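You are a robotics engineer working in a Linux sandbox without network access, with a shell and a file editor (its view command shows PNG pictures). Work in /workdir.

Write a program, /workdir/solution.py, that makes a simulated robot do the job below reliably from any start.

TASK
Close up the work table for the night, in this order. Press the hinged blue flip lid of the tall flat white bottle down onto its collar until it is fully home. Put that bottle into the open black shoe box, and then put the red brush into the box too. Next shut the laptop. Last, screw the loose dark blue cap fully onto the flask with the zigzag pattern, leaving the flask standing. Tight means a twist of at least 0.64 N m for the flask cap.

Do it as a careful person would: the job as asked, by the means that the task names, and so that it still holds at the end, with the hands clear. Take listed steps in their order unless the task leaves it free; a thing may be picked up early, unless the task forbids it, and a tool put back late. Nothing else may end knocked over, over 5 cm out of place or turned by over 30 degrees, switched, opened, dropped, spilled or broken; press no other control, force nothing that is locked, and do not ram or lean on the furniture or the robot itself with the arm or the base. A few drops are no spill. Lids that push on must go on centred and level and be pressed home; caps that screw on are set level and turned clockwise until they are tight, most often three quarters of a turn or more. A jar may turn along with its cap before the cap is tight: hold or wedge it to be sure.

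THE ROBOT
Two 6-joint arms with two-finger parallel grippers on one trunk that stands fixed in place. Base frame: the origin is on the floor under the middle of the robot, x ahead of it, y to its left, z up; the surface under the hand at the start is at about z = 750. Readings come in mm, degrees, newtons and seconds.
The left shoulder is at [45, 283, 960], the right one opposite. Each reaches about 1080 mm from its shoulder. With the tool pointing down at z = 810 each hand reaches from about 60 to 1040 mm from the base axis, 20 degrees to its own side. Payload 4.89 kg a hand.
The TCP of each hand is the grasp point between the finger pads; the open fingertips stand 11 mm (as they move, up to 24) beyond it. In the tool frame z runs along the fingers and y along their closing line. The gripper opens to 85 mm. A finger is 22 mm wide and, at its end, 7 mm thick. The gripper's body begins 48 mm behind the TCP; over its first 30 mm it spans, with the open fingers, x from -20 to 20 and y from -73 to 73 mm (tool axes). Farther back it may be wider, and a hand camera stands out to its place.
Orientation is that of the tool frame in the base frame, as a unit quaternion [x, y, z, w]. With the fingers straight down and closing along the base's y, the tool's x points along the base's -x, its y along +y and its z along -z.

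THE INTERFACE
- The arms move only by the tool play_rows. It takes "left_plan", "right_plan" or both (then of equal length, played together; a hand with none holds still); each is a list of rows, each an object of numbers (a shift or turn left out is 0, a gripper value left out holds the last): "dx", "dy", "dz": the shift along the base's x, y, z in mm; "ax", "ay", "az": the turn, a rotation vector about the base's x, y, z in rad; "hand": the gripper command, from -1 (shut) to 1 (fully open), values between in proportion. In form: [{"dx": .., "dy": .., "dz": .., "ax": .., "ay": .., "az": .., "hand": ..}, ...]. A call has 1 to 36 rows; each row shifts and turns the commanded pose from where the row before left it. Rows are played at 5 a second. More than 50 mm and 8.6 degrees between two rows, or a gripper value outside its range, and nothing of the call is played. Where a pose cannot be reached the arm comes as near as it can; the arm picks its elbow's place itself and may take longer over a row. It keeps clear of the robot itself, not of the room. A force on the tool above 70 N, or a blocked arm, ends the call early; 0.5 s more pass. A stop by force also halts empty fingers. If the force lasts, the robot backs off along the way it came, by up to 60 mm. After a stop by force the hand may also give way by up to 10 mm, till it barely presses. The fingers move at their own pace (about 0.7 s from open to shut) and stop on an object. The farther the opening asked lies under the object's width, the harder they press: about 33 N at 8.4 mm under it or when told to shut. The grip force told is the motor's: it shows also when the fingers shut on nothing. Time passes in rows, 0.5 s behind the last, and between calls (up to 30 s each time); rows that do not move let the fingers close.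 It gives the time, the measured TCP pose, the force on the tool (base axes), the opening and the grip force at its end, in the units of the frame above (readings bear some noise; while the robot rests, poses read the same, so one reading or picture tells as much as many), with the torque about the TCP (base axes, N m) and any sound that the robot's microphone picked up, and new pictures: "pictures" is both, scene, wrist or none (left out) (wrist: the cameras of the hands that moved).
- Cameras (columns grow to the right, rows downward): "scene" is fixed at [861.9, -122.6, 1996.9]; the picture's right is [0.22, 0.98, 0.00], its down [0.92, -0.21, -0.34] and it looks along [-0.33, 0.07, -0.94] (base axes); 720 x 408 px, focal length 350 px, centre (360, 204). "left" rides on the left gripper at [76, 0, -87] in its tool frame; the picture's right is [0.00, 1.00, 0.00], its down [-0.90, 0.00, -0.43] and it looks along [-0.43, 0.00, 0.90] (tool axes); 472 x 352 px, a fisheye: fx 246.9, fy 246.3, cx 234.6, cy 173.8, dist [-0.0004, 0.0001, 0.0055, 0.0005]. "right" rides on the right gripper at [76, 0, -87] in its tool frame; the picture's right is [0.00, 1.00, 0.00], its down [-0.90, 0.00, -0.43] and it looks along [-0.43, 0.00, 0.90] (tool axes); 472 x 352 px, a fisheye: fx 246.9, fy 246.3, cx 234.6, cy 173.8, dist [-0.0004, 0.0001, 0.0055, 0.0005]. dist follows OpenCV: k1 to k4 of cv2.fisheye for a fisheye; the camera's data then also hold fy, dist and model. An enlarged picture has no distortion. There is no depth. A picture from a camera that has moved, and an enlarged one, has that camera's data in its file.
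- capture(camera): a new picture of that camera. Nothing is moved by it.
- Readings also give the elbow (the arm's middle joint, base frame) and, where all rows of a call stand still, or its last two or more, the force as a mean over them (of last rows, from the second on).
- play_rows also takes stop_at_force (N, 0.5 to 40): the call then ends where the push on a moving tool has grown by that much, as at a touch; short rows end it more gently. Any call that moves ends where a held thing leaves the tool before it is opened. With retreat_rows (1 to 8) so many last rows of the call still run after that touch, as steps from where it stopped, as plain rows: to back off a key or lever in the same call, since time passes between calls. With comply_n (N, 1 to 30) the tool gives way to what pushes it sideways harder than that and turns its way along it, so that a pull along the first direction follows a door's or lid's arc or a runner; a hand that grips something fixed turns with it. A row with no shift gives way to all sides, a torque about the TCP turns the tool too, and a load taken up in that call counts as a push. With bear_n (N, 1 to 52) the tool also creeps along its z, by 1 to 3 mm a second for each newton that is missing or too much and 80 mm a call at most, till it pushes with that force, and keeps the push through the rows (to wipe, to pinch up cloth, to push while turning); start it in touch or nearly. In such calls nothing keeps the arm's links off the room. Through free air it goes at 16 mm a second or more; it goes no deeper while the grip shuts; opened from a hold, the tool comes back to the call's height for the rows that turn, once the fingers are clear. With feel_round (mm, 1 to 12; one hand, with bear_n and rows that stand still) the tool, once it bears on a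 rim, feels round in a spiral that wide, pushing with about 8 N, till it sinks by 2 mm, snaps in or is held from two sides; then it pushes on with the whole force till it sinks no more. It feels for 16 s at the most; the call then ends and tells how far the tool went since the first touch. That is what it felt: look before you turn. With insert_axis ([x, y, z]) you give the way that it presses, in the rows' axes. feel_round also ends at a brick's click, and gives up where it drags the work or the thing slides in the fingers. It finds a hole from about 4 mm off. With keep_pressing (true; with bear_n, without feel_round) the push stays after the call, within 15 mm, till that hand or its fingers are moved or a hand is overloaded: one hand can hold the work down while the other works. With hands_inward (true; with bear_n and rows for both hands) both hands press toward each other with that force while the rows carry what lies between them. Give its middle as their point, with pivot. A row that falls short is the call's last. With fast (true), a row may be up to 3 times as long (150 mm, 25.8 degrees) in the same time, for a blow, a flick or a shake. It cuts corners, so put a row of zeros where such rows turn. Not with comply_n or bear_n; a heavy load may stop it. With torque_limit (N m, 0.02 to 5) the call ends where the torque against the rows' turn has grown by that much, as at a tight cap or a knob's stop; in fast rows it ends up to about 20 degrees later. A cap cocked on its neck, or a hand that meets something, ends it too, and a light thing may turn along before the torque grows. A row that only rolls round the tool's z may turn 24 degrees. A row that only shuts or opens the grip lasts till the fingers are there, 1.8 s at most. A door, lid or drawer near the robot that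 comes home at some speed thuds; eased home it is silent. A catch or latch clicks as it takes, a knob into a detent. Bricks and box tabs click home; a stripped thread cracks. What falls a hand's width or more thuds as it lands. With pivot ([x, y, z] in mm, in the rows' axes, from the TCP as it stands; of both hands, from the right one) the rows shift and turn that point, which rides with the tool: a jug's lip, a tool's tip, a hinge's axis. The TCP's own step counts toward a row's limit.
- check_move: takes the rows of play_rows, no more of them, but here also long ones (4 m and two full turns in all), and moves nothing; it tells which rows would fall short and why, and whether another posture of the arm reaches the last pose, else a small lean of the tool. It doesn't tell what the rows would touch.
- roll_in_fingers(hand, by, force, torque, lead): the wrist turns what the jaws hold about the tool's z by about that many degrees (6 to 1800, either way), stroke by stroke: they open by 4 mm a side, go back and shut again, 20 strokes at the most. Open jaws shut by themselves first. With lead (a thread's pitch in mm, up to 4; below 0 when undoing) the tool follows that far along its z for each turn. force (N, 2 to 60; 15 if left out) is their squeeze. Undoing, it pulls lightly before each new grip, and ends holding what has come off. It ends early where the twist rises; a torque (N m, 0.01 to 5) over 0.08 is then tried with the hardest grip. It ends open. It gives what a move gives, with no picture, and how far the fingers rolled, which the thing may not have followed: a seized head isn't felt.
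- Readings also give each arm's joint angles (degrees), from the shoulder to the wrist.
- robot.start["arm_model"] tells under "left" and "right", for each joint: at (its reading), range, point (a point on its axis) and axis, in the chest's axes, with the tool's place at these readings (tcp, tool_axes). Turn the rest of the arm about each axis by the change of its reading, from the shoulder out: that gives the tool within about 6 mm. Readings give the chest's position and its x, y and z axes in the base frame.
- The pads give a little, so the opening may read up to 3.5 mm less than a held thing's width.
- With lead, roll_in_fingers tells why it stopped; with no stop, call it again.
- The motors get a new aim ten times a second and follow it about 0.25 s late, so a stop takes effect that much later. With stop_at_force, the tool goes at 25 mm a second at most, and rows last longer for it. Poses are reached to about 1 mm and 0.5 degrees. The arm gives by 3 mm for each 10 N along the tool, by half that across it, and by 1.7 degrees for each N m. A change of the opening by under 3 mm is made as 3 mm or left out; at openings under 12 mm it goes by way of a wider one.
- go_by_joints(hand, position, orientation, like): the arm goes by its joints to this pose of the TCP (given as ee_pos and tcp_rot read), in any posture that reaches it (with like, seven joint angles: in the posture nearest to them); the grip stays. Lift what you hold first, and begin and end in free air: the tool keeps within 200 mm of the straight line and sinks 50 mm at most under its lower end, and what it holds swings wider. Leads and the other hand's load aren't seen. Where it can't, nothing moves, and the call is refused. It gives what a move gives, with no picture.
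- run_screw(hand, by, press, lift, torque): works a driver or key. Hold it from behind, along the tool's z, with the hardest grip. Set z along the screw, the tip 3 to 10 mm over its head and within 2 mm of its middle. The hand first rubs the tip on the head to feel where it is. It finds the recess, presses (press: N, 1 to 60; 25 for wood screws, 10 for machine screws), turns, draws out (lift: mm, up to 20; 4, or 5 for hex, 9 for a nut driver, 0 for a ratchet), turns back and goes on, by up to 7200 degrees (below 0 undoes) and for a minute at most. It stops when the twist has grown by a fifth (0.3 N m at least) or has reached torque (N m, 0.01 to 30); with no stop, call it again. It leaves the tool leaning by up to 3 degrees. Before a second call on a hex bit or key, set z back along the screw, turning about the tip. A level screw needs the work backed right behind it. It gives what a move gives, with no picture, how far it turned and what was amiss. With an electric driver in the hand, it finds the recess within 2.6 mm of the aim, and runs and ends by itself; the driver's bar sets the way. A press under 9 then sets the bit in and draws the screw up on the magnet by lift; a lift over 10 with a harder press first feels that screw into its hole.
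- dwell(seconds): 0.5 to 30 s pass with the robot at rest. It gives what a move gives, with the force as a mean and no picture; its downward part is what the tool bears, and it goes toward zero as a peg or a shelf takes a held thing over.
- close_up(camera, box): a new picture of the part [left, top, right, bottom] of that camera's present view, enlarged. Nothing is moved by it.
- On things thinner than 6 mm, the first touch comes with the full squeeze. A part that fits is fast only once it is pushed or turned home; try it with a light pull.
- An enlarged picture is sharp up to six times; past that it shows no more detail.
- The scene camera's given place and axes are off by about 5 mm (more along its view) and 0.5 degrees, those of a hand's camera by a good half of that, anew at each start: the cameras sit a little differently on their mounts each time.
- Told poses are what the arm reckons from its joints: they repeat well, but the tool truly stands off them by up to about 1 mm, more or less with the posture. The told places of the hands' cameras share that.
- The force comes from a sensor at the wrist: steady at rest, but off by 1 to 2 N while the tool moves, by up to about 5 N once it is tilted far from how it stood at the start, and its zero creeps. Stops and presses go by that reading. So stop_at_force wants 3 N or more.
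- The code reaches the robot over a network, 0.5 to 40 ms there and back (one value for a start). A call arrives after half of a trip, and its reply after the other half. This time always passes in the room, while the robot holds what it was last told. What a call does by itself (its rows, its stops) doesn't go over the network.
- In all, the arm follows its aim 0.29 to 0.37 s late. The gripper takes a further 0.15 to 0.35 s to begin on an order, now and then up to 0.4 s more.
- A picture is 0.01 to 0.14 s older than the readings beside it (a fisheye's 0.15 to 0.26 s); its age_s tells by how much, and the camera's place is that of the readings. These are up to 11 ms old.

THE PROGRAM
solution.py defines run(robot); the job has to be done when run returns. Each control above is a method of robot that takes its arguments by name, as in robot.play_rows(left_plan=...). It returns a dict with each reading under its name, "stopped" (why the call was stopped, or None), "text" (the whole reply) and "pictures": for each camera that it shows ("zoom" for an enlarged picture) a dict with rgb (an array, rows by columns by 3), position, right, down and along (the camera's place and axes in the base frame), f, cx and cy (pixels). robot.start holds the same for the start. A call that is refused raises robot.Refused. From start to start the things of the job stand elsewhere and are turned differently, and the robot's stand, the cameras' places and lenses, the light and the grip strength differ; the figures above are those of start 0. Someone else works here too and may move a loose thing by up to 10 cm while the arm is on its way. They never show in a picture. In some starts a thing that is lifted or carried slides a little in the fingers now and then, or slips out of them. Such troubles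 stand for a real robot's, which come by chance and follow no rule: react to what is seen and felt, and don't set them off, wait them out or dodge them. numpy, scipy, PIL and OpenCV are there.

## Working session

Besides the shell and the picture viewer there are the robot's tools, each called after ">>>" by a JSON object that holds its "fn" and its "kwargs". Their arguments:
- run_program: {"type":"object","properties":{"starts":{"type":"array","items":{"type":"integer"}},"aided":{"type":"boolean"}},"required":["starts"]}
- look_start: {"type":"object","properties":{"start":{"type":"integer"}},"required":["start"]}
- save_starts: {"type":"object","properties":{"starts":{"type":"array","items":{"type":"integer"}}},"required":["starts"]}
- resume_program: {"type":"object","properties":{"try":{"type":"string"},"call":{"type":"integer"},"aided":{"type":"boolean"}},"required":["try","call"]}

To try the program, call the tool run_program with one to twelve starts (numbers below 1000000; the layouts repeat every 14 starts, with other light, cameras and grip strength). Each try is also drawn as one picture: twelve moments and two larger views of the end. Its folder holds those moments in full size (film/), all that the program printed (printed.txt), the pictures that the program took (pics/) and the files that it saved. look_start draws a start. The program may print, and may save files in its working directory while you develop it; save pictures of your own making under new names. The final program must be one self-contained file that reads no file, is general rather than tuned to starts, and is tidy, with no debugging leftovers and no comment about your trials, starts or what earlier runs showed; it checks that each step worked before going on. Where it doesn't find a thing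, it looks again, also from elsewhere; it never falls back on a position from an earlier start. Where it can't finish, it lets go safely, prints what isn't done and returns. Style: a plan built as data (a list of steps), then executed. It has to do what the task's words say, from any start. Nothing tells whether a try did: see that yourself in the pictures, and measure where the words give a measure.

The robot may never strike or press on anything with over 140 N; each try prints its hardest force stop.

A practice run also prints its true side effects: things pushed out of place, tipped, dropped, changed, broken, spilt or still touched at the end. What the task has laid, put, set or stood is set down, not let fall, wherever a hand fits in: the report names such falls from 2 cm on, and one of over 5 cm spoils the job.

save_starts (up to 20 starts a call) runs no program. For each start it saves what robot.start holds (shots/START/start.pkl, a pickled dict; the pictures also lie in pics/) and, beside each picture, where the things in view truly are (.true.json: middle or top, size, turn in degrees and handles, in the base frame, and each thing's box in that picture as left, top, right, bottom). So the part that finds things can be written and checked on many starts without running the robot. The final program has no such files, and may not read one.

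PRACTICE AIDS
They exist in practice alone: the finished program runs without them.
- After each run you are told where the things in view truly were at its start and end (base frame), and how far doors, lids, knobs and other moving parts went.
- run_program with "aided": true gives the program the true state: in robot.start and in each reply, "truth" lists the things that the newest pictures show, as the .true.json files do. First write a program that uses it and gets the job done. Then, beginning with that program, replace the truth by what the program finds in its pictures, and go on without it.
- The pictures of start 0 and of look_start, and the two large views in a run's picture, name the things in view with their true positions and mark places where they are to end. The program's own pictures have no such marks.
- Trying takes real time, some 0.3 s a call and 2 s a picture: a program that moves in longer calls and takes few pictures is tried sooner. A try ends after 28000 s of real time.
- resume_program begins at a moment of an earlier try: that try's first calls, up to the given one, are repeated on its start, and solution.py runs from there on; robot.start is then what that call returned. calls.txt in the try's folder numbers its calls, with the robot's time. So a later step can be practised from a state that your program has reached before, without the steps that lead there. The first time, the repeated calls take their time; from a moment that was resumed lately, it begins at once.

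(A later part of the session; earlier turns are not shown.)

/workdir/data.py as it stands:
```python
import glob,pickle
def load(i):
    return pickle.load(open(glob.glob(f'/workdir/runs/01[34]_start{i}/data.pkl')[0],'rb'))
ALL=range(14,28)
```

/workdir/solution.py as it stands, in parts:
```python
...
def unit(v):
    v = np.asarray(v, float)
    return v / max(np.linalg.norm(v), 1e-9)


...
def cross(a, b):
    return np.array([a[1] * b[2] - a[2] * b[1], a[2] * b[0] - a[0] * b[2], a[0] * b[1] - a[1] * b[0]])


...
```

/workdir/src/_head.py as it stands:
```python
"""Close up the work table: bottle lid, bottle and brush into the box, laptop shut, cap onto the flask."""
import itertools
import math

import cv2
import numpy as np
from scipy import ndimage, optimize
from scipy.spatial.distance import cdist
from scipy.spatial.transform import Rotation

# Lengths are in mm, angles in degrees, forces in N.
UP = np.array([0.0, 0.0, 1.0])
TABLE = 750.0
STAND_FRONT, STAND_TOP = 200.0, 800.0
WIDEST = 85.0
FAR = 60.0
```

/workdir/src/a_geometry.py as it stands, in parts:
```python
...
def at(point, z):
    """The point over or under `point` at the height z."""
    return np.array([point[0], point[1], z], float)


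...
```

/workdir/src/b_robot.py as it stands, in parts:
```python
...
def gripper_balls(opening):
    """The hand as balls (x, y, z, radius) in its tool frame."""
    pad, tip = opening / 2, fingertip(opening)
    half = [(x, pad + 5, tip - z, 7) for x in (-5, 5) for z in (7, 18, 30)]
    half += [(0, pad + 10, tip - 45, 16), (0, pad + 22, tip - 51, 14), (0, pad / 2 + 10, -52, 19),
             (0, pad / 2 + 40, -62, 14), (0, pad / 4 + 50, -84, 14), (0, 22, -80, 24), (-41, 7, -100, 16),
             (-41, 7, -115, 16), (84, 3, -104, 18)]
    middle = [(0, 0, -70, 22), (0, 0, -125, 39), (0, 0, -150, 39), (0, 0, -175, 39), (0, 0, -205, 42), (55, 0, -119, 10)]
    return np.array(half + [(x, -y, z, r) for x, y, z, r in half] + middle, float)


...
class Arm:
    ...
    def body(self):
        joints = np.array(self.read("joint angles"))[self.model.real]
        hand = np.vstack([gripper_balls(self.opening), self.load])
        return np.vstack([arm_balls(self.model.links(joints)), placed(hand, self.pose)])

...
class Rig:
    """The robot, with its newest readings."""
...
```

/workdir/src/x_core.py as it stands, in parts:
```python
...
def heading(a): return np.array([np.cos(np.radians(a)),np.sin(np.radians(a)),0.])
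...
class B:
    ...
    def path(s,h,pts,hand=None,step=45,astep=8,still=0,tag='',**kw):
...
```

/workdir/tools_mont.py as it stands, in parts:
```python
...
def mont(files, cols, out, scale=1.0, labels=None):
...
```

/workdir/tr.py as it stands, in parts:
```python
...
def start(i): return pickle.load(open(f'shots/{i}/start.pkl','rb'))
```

View /workdir/tmp/m.png

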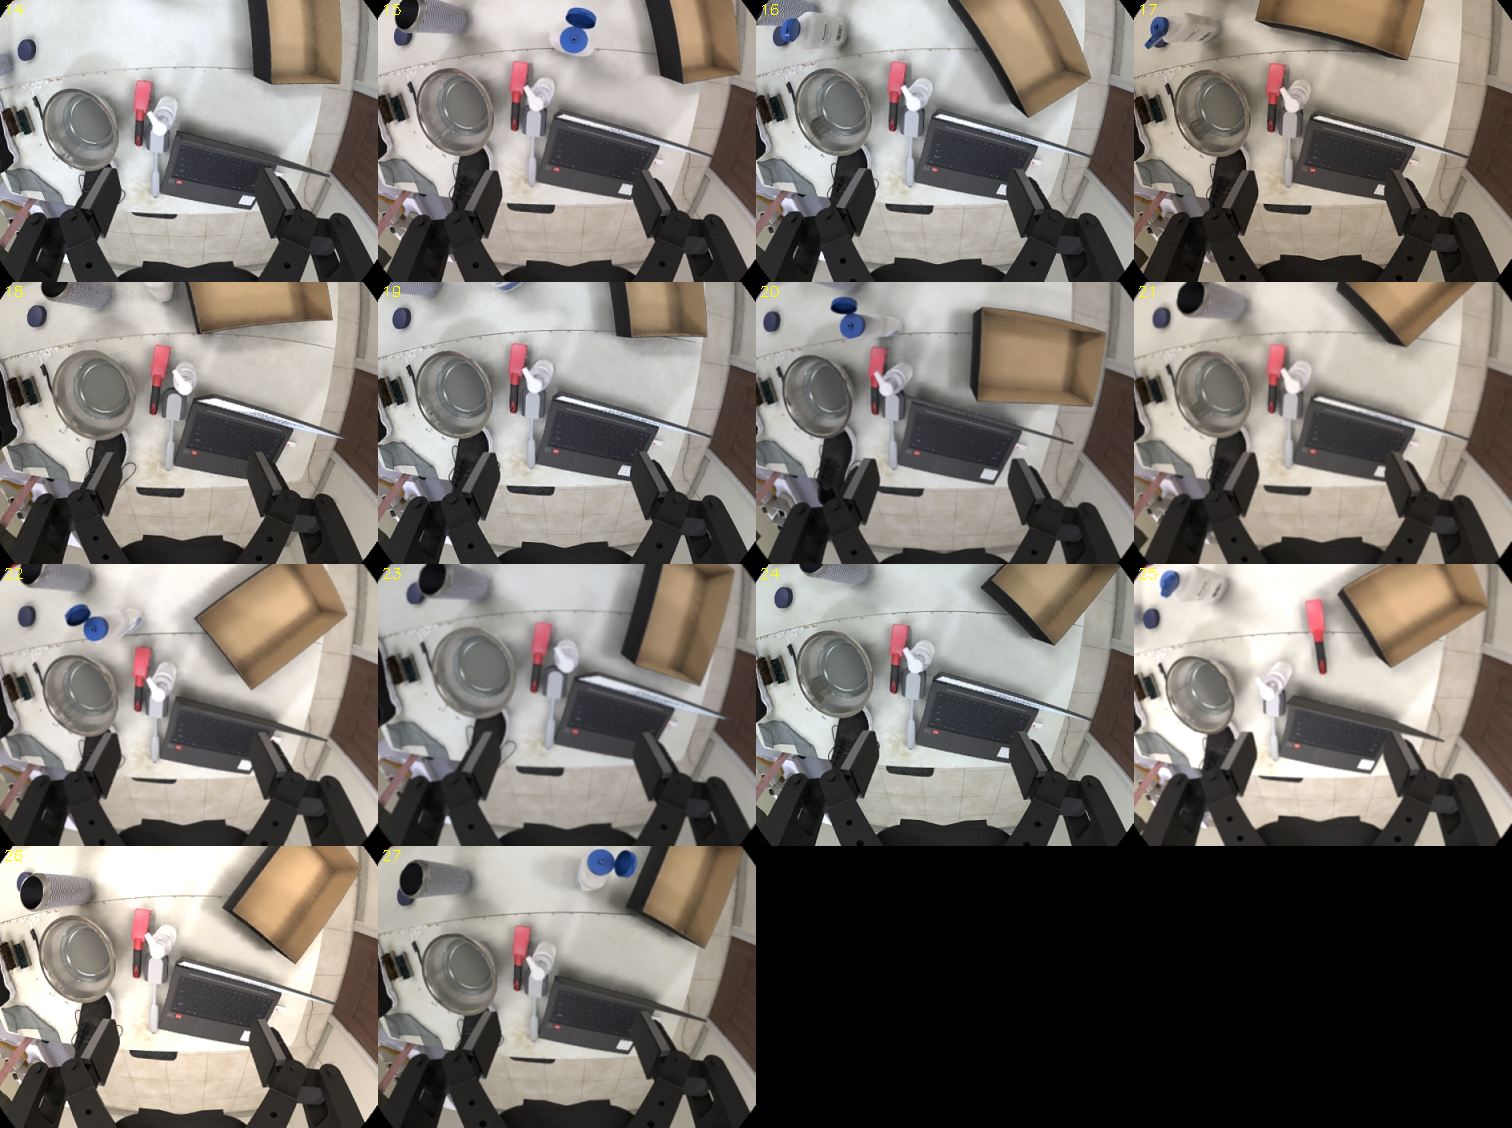

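View /workdir/tmp/m2.png

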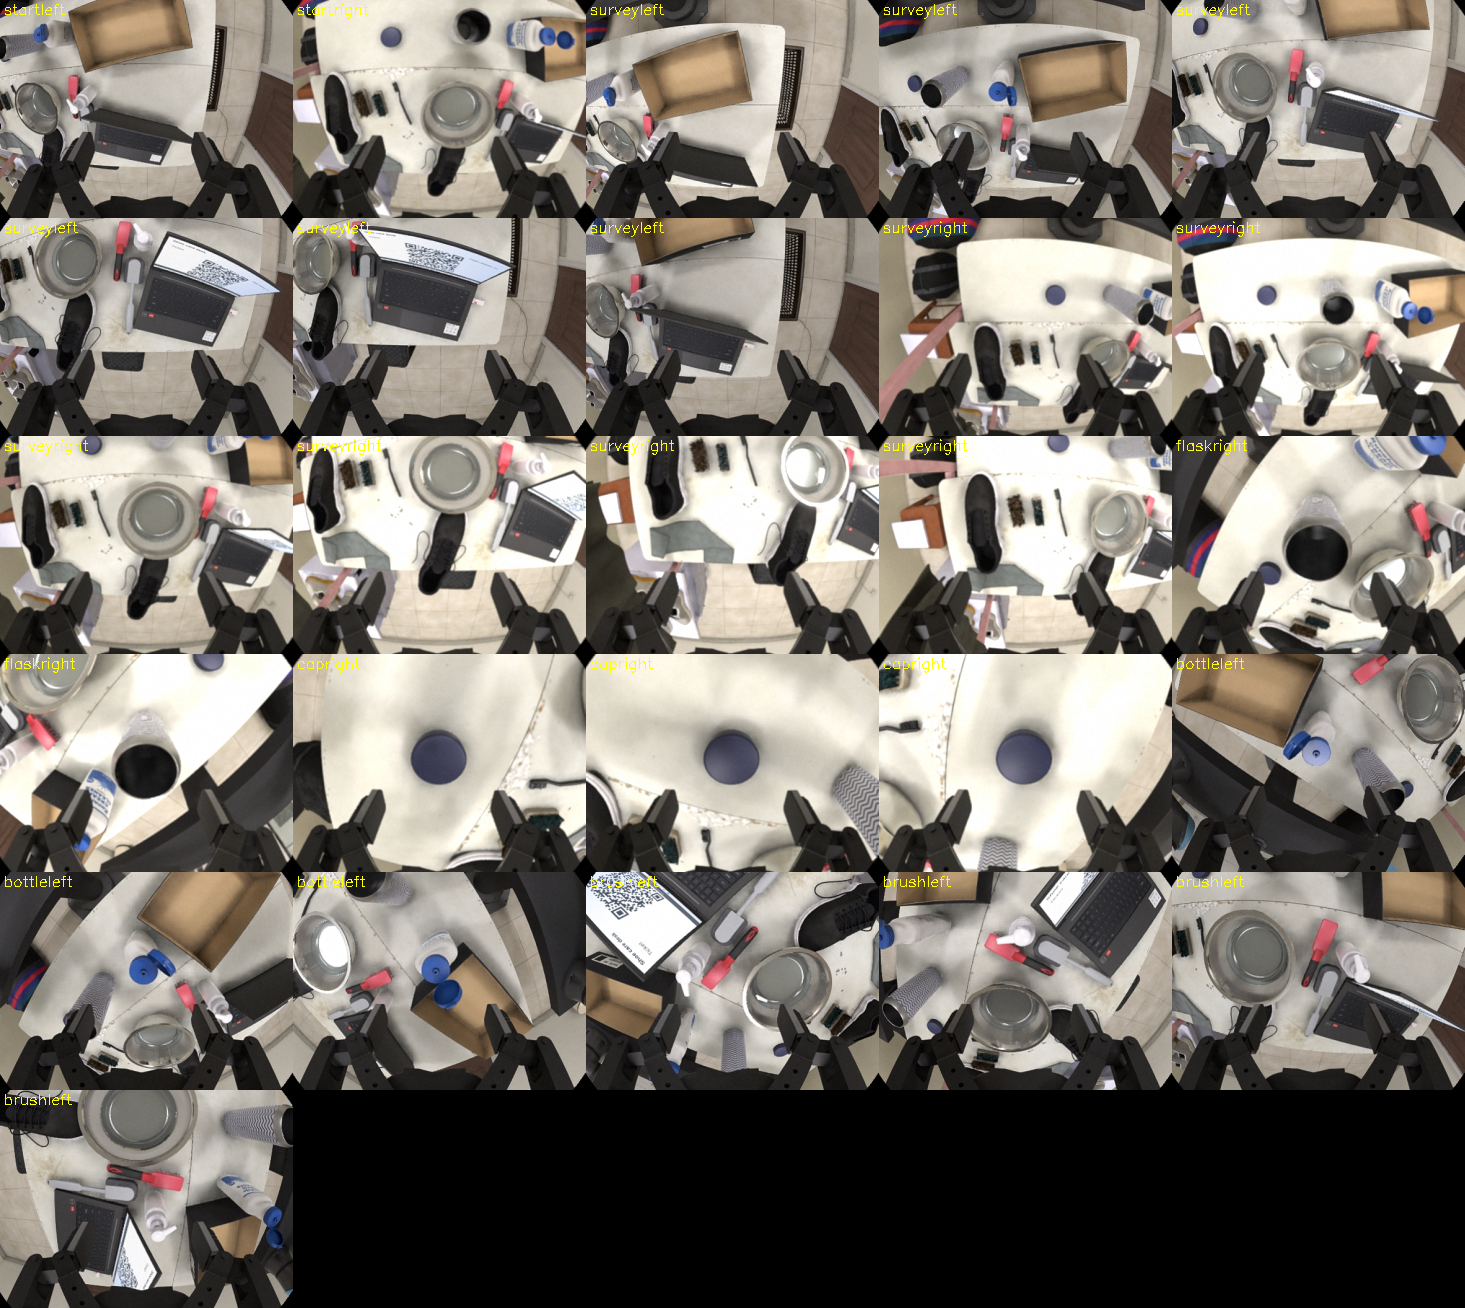

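```bash
cd /workdir; cat > tmp/t8.py <<'EOF'
import sys; sys.path.insert(0,'/workdir')
from data import *; from tools_mont import mont
ims=[];lab=[]
for i in ALL:
    out,T=load(i)
    s=[o for o in out if o[0]=='flask_zoom']
    for o in s: ims.append(o[2]['rgb'][...,::-1].copy()); lab.append(i)
mont(ims,6,'tmp/m.png',0.52,lab)
EOF
python3 tmp/t8.py
```

```text
(no output)
```

View /workdir/tmp/m.png

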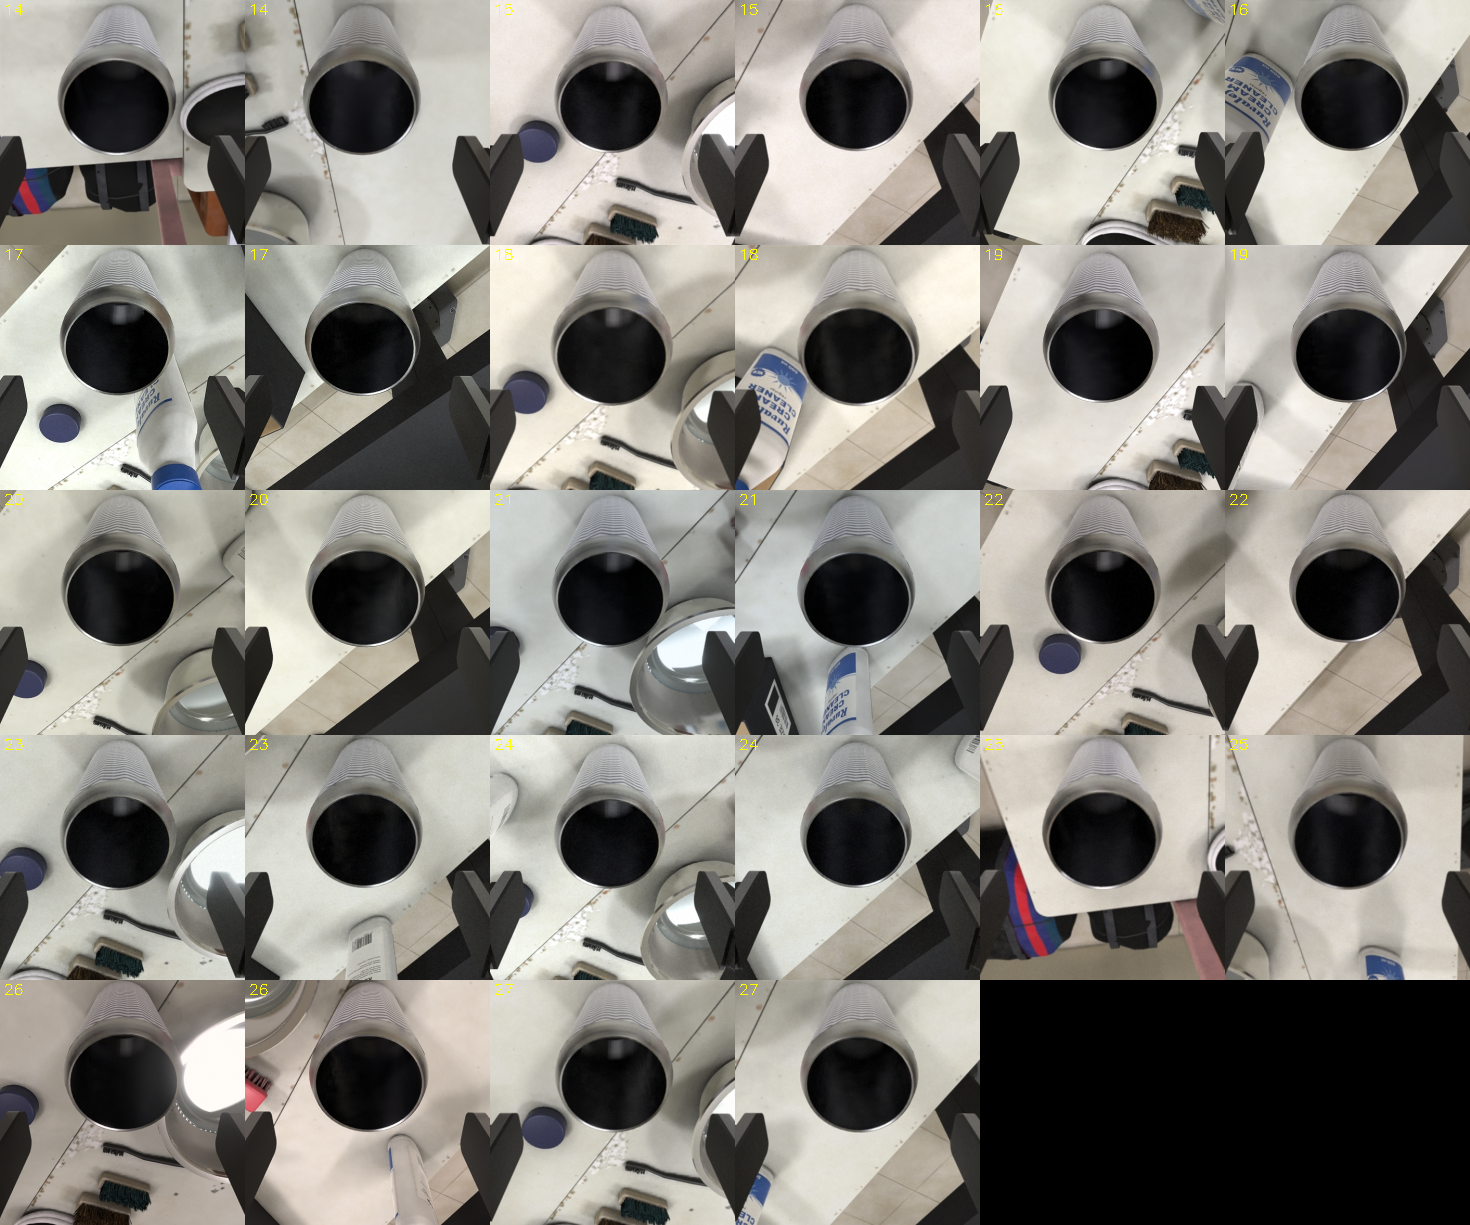

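```bash
cd /workdir; cat > src/c_view.py <<'EOF'


# --------------------------------------------------------------------------- pictures

def ramp(value, low, high):
    return np.clip((value - low) / (high - low), 0, 1)


def ring(centre, radius, first=(1, 0, 0), second=(0, 1, 0), count=24):
    """Points of a circle in the plane of two directions."""
    angle = np.linspace(0, 2 * math.pi, count, endpoint=False)[:, None]
    return centre + radius * (np.cos(angle) * first + np.sin(angle) * second)


def grid(low, high, cell, z):
    """Points of a level grid, by rows of x and columns of y."""
    x, y = np.meshgrid(np.arange(low[0], high[0], cell), np.arange(low[1], high[1], cell), indexing="ij")
    return np.dstack([x, y, np.full_like(x, z)]).astype(float)


class View:
    """One picture with its camera. Colours are scaled so that the table is white."""

    def __init__(self, picture, shift, robot_balls):
        self.origin = np.array(picture["position"]) + shift
        self.axes = np.array([unit(picture[name]) for name in ("right", "down", "along")])
        self.focal = np.array([picture["f"], picture.get("fy", picture["f"])])
        self.centre = np.array([picture["cx"], picture["cy"]]) - 0.5
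        self.fisheye = picture["dist"] if picture.get("model") == "fisheye" else None
        rgb = cv2.GaussianBlur(picture["rgb"].astype(np.float32), (0, 0), 0.7)
        self.seen = self.unhidden(rgb.shape[:2], robot_balls)
        self.rgb = rgb / self.white(rgb)
        self.grey = self.rgb.mean(axis=2)
        self.shares = {}

    def project(self, points):
        local = (points - self.origin) @ self.axes.T
        aside = np.maximum(np.hypot(local[..., 0], local[..., 1]), 1e-6)
        angle = np.minimum(np.arctan2(aside, local[..., 2]), 1.5)
        if self.fisheye is None:
            radius = np.tan(angle)
        else:
            radius = angle * np.polyval([*self.fisheye[::-1], 1.0], angle * angle)
        return local[..., :2] * (radius / aside)[..., None] * self.focal + self.centre

    def sample(self, image, points):
        """An image of this view at the places of points in the room; zero outside."""
        pixels = self.project(points).astype(np.float32)
        values = cv2.remap(image, pixels.reshape(-1, pixels.shape[-2], 2), None, cv2.INTER_LINEAR)
        return values.reshape(pixels.shape[:-1] + image.shape[2:])

    def unhidden(self, size, balls):
        """Where the picture shows neither the robot nor the rim of the lens."""
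        seen = np.ones(size, np.uint8)
        if self.fisheye is not None:
            rows, columns = np.indices(size)
            seen[np.hypot(columns - self.centre[0], rows - self.centre[1]) > 1.04 * self.focal[0]] = 0
        for *middle, radius in balls:
            toward, distance = unit(middle - self.origin), np.linalg.norm(middle - self.origin)
            if distance > 1.5 * radius and toward @ self.axes[2] > 0.3:
                first = unit(cross(toward, self.axes[1]))
                outline = self.project(ring(middle, 1.1 * radius + 1, first, cross(toward, first), 12))
                cv2.fillConvexPoly(seen, cv2.convexHull(outline.round().astype(np.int32)), 0)
        return seen.astype(np.float32)

    def white(self, rgb):
        """The usual colour of the bright, plain parts of the picture."""
        colours = rgb[self.seen > 0][::7]
        plain = colours[np.ptp(colours, axis=1) < 0.22 * colours.max(axis=1)]
        plain = plain if len(plain) > 200 else colours
        level = plain.mean(axis=1)
        low, high = np.percentile(level, [65, 90])
        return np.maximum(np.median(plain[(level >= low) & (level <= high)], axis=0), 20)

    def share(self, colour):
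        """How much each pixel looks like a colour, from 0 to 1."""
        if colour not in self.shares:
            self.shares[colour] = colour(self).astype(np.float32)
        return self.shares[colour]


def ratios(view):
    """Red and green against blue, as logarithms that stay quiet in the dark."""
    red, green, blue_ = np.moveaxis(np.log(view.rgb + 0.08), 2, 0)
    return red - blue_, green - blue_
EOF
cat > build.sh <<'EOF'
#!/bin/bash
# usage: build.sh [dev part]; lib.py always holds the program without the dev part
cd /workdir
cat src/_head.py src/[a-h]_*.py > lib.py
if [ -n "$1" ]; then cat lib.py "$@" > solution.py; fi
EOF
chmod +x build.sh
sed -i 's/^# -\{60,\} room for the arms/\n\n&/' src/b_robot.py; ./build.sh
cat >> data.py <<'EOF'
import numpy as np, tr
def views(i, L, tags=None):
    out,T=load(i); st=tr.start(i%14)
    class R: start=st
    rig=L.Rig(R); vs=[]
    for tag,arm,pic,state in out:
        if tags and tag not in tags: continue
        rig.state.update(state)
        v=L.View(pic,np.zeros(3),np.vstack([a.body() for a in rig.arms])); v.tag=tag; v.arm=arm; v.raw=pic['rgb']
        v.pose=[a for a in rig.arms if a.name==arm][0].pose
        vs.append(v)
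    return vs,T
EOF
cat > tmp/t9.py <<'EOF'
import sys,time; sys.path.insert(0,'/workdir')
from data import *; from tools_mont import mont
import lib as L, cv2
t=time.time(); vs,T=views(18,L); print(time.time()-t,len(vs))
ims=[]
for v in vs[:2]+vs[8:10]+vs[14:19]:
    im=np.clip(v.rgb*200,0,255).astype(np.uint8)[...,::-1].copy(); im[v.seen==0,1]+=70; ims.append(im[:400])
mont(ims,3,'tmp/m.png',1)
EOF
python3 tmp/t9.py
```

```text
0.6358168125152588 31
```

View /workdir/tmp/m.png

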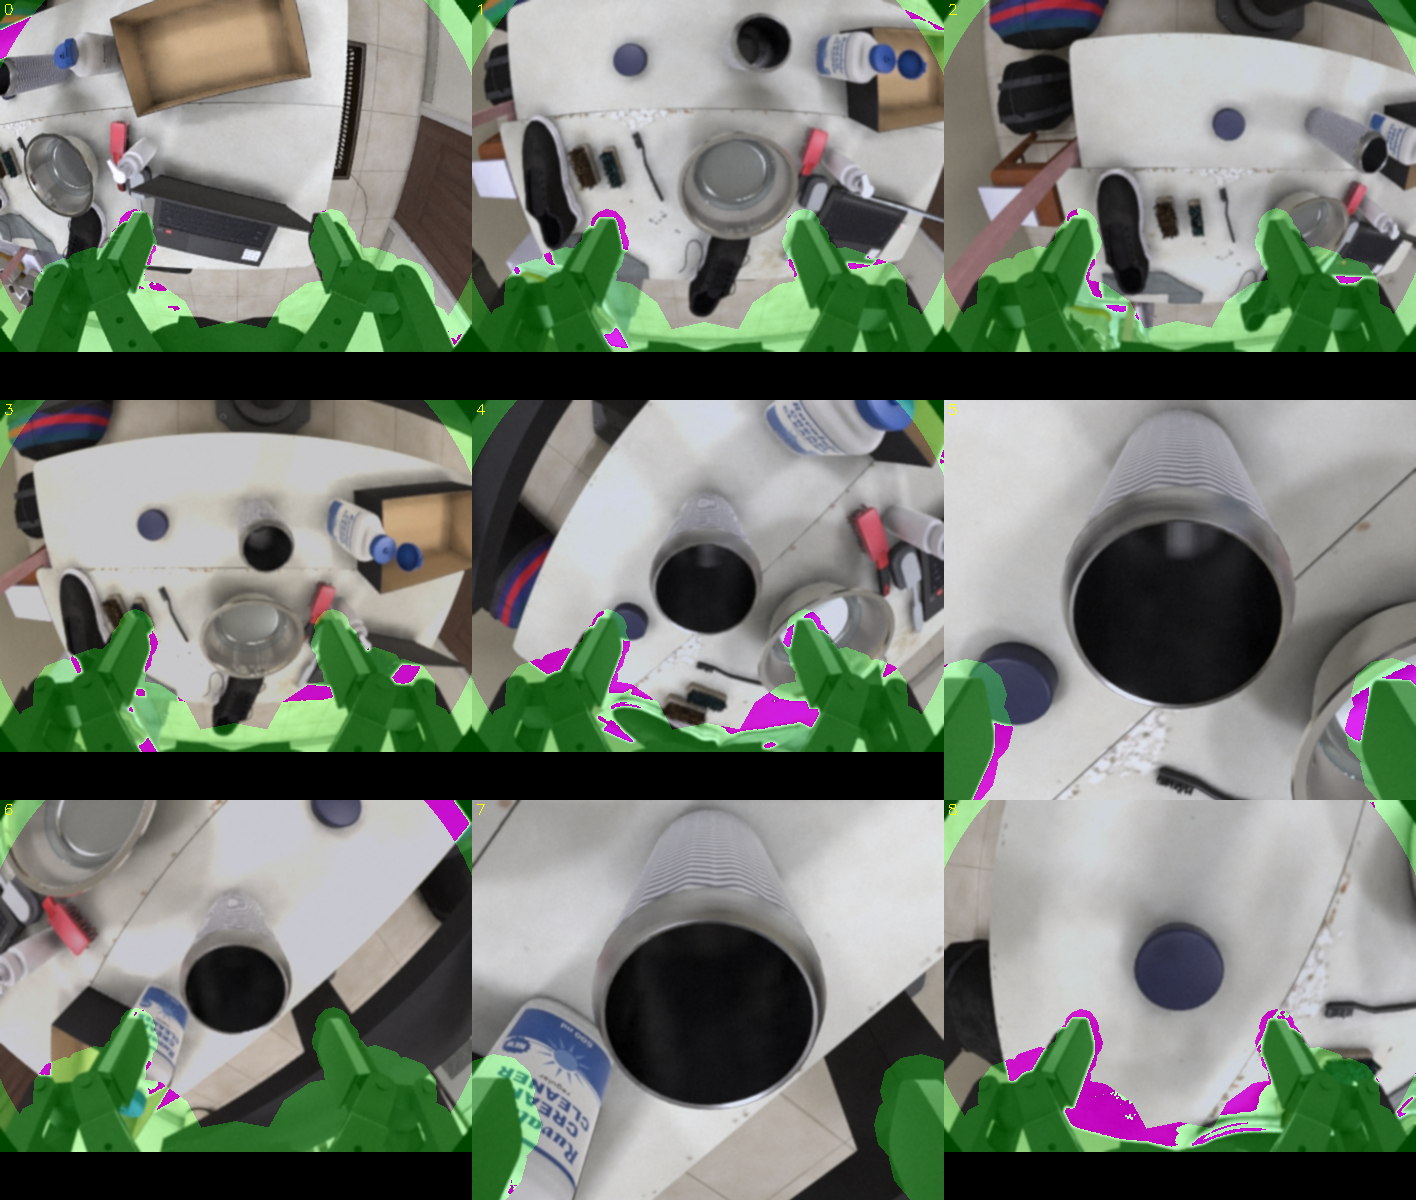

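```bash
cd /workdir; sed -i 's/middle = \[(0, 0, -70, 22), /middle = [(0, 0, -70, 22), (6, 0, -63, 15), /' src/b_robot.py; ./build.sh
cat > tmp/t10.py <<'EOF'
import sys,time; sys.path.insert(0,'/workdir')
from data import *
import lib as L, cv2, collections
S=collections.defaultdict(list)
for i in ALL:
    vs,T=views(i,L,('survey','cap','bottle','brush','flask'))
    P=lambda n:np.array(T[n]['centre'],float)
    br=T['red sole brush']; v_=L.heading(br['yaw']+90)
    lid=T['laptop lid']; ax=np.array(lid['axis']); f=np.cross([0,0,1],ax); pv=np.array(lid['pivot'])
    pts=dict(collar=L.ring(L.at(P('cream cleaner'),953),11,count=6),lid=L.ring(P('cream cleaner flip lid'),3,count=4),cap=L.ring(L.at(P('flask cap'),773),20,count=6),
      mouth=L.ring(L.at(P('zigzag-patterned flask'),950),18,count=6),box=L.ring(L.at(P('shoe box'),866),70,count=8),
      head=np.array([L.at(P('red sole brush')+v_*a,790) for a in (30,50,70,85)]),laptop=L.ring(pv+f*110,60,count=6),
      pump=L.ring(L.at(P('pump collar'),860),5,count=4), bowl=L.ring(np.array([pv[0]-82,pv[1]-400,846]),80,count=8))
    for v in vs:
        for n,p in pts.items():
            if np.hypot(*(p[0]-v.origin)[:2])>0.45*(v.origin[2]-p[0,2]): continue
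            ok=v.sample(v.seen,p)>0.99
            r,g=L.ratios(v)
            S[n]+=list(np.column_stack([v.sample(r,p),v.sample(g,p),v.sample(r-g,p),v.sample(v.grey,p)])[ok])
np.set_printoptions(precision=2,suppress=True,linewidth=200)
for n,a in S.items():
    a=np.array(a); q=np.percentile(a,[2,10,50,90,98],axis=0)
    print(n.ljust(7),len(a),'r/b',q[:,0],'g/b',q[:,1],'r/g',q[:,2],'grey',q[:,3])
EOF
python3 tmp/t10.py
```

```text
collar  326 r/b [-1.03 -1.   -0.87 -0.37 -0.27] g/b [-0.59 -0.58 -0.53 -0.28 -0.21] r/g [-0.44 -0.42 -0.34 -0.09 -0.06] grey [0.34 0.42 0.52 0.86 0.95]
lid     116 r/b [-1.28 -1.2  -0.9  -0.55 -0.34] g/b [-0.64 -0.62 -0.54 -0.38 -0.25] r/g [-0.63 -0.58 -0.36 -0.17 -0.09] grey [0.13 0.22 0.41 0.56 0.68]
head    441 r/b [0.28 0.38 0.51 0.59 0.66] g/b [-0.17 -0.16 -0.14 -0.11 -0.09] r/g [0.38 0.5  0.66 0.75 0.79] grey [0.57 0.63 0.73 0.83 0.9 ]
pump    252 r/b [-0.09 -0.06 -0.05 -0.02  0.  ] g/b [-0.07 -0.06 -0.05 -0.01 -0.  ] r/g [-0.04 -0.02  0.    0.01  0.02] grey [0.72 0.78 0.99 1.2  1.28]
box     95 r/b [0.31 0.33 0.36 0.41 0.45] g/b [0.19 0.19 0.21 0.24 0.26] r/g [0.13 0.13 0.15 0.18 0.19] grey [0.4  0.48 0.68 0.82 0.86]
cap     231 r/b [-0.33 -0.31 -0.29 -0.22 -0.19] g/b [-0.3  -0.29 -0.27 -0.21 -0.19] r/g [-0.04 -0.03 -0.02 -0.    0.  ] grey [0.32 0.38 0.43 0.52 0.56]
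bowl    195 r/b [-0.03  0.01  0.03  0.05  0.09] g/b [-0.01  0.    0.01  0.04  0.09] r/g [-0.02 -0.01  0.01  0.02  0.03] grey [0.4  0.53 0.75 0.79 0.84]
mouth   70 r/b [-0.09 -0.08 -0.03  0.01  0.04] g/b [-0.09 -0.08 -0.04  0.    0.02] r/g [-0.03 -0.02  0.01  0.02  0.05] grey [0.03 0.05 0.1  0.22 0.32]
laptop  12 r/b [-0.15 -0.14 -0.11 -0.07 -0.06] g/b [-0.11 -0.1  -0.09 -0.07 -0.05] r/g [-0.04 -0.04 -0.02  0.    0.01] grey [0.27 0.27 0.31 0.47 0.49]
```

```bash
cd /workdir; cat > tmp/t11.py <<'EOF'
import sys,time; sys.path.insert(0,'/workdir')
from data import *; from tools_mont import mont
import lib as L, cv2
ims=[]
for i in (25,19):
    vs,T=views(i,L,('brush',))
    br=T['red sole brush']; c=np.array(br['centre'],float); v_=L.heading(br['yaw']+90); w=np.cross([0,0,1],v_)
    for v in vs[:3]:
        a,b=np.meshgrid(np.arange(-120,120,0.5),np.arange(-50,50,0.5))
        p=L.at(c,788)+a[...,None]*v_+b[...,None]*w
        im=np.clip(v.sample(v.rgb,p)*200,0,255).astype(np.uint8)[...,::-1].copy()
        for k in range(0,480,40): cv2.line(im,(k,0),(k,8),(0,0,0))
        ims.append(im); print(np.round([(v.origin-c)@v_,(v.origin-c)@w,v.origin[2]-788]))
mont(ims,3,'tmp/m.png',1)
ims=[]
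for i in (15,18,22,26):
    vs,T=views(i,L,('bottle',))
    for v in vs:
        u=v.project(L.at(T['cream cleaner']['centre'],965)).astype(int)
        ims.append(cv2.resize(v.raw[max(u[1]-60,0):u[1]+60,u[0]-60:u[0]+60,::-1],None,fx=2,fy=2,interpolation=cv2.INTER_CUBIC))
mont(ims,6,'tmp/m2.png',1)
a=cv2.imread('tmp/m.png');b=cv2.imread('tmp/m2.png'); cv2.imwrite('tmp/m.png',np.vstack([a,b]))
EOF
python3 tmp/t11.py
```

```text
[-95. -45. 340.]
[  29. -103.  339.]
[107.  10. 340.]
[-84. -65. 338.]
[ 51. -93. 338.]
[102.  35. 339.]
```

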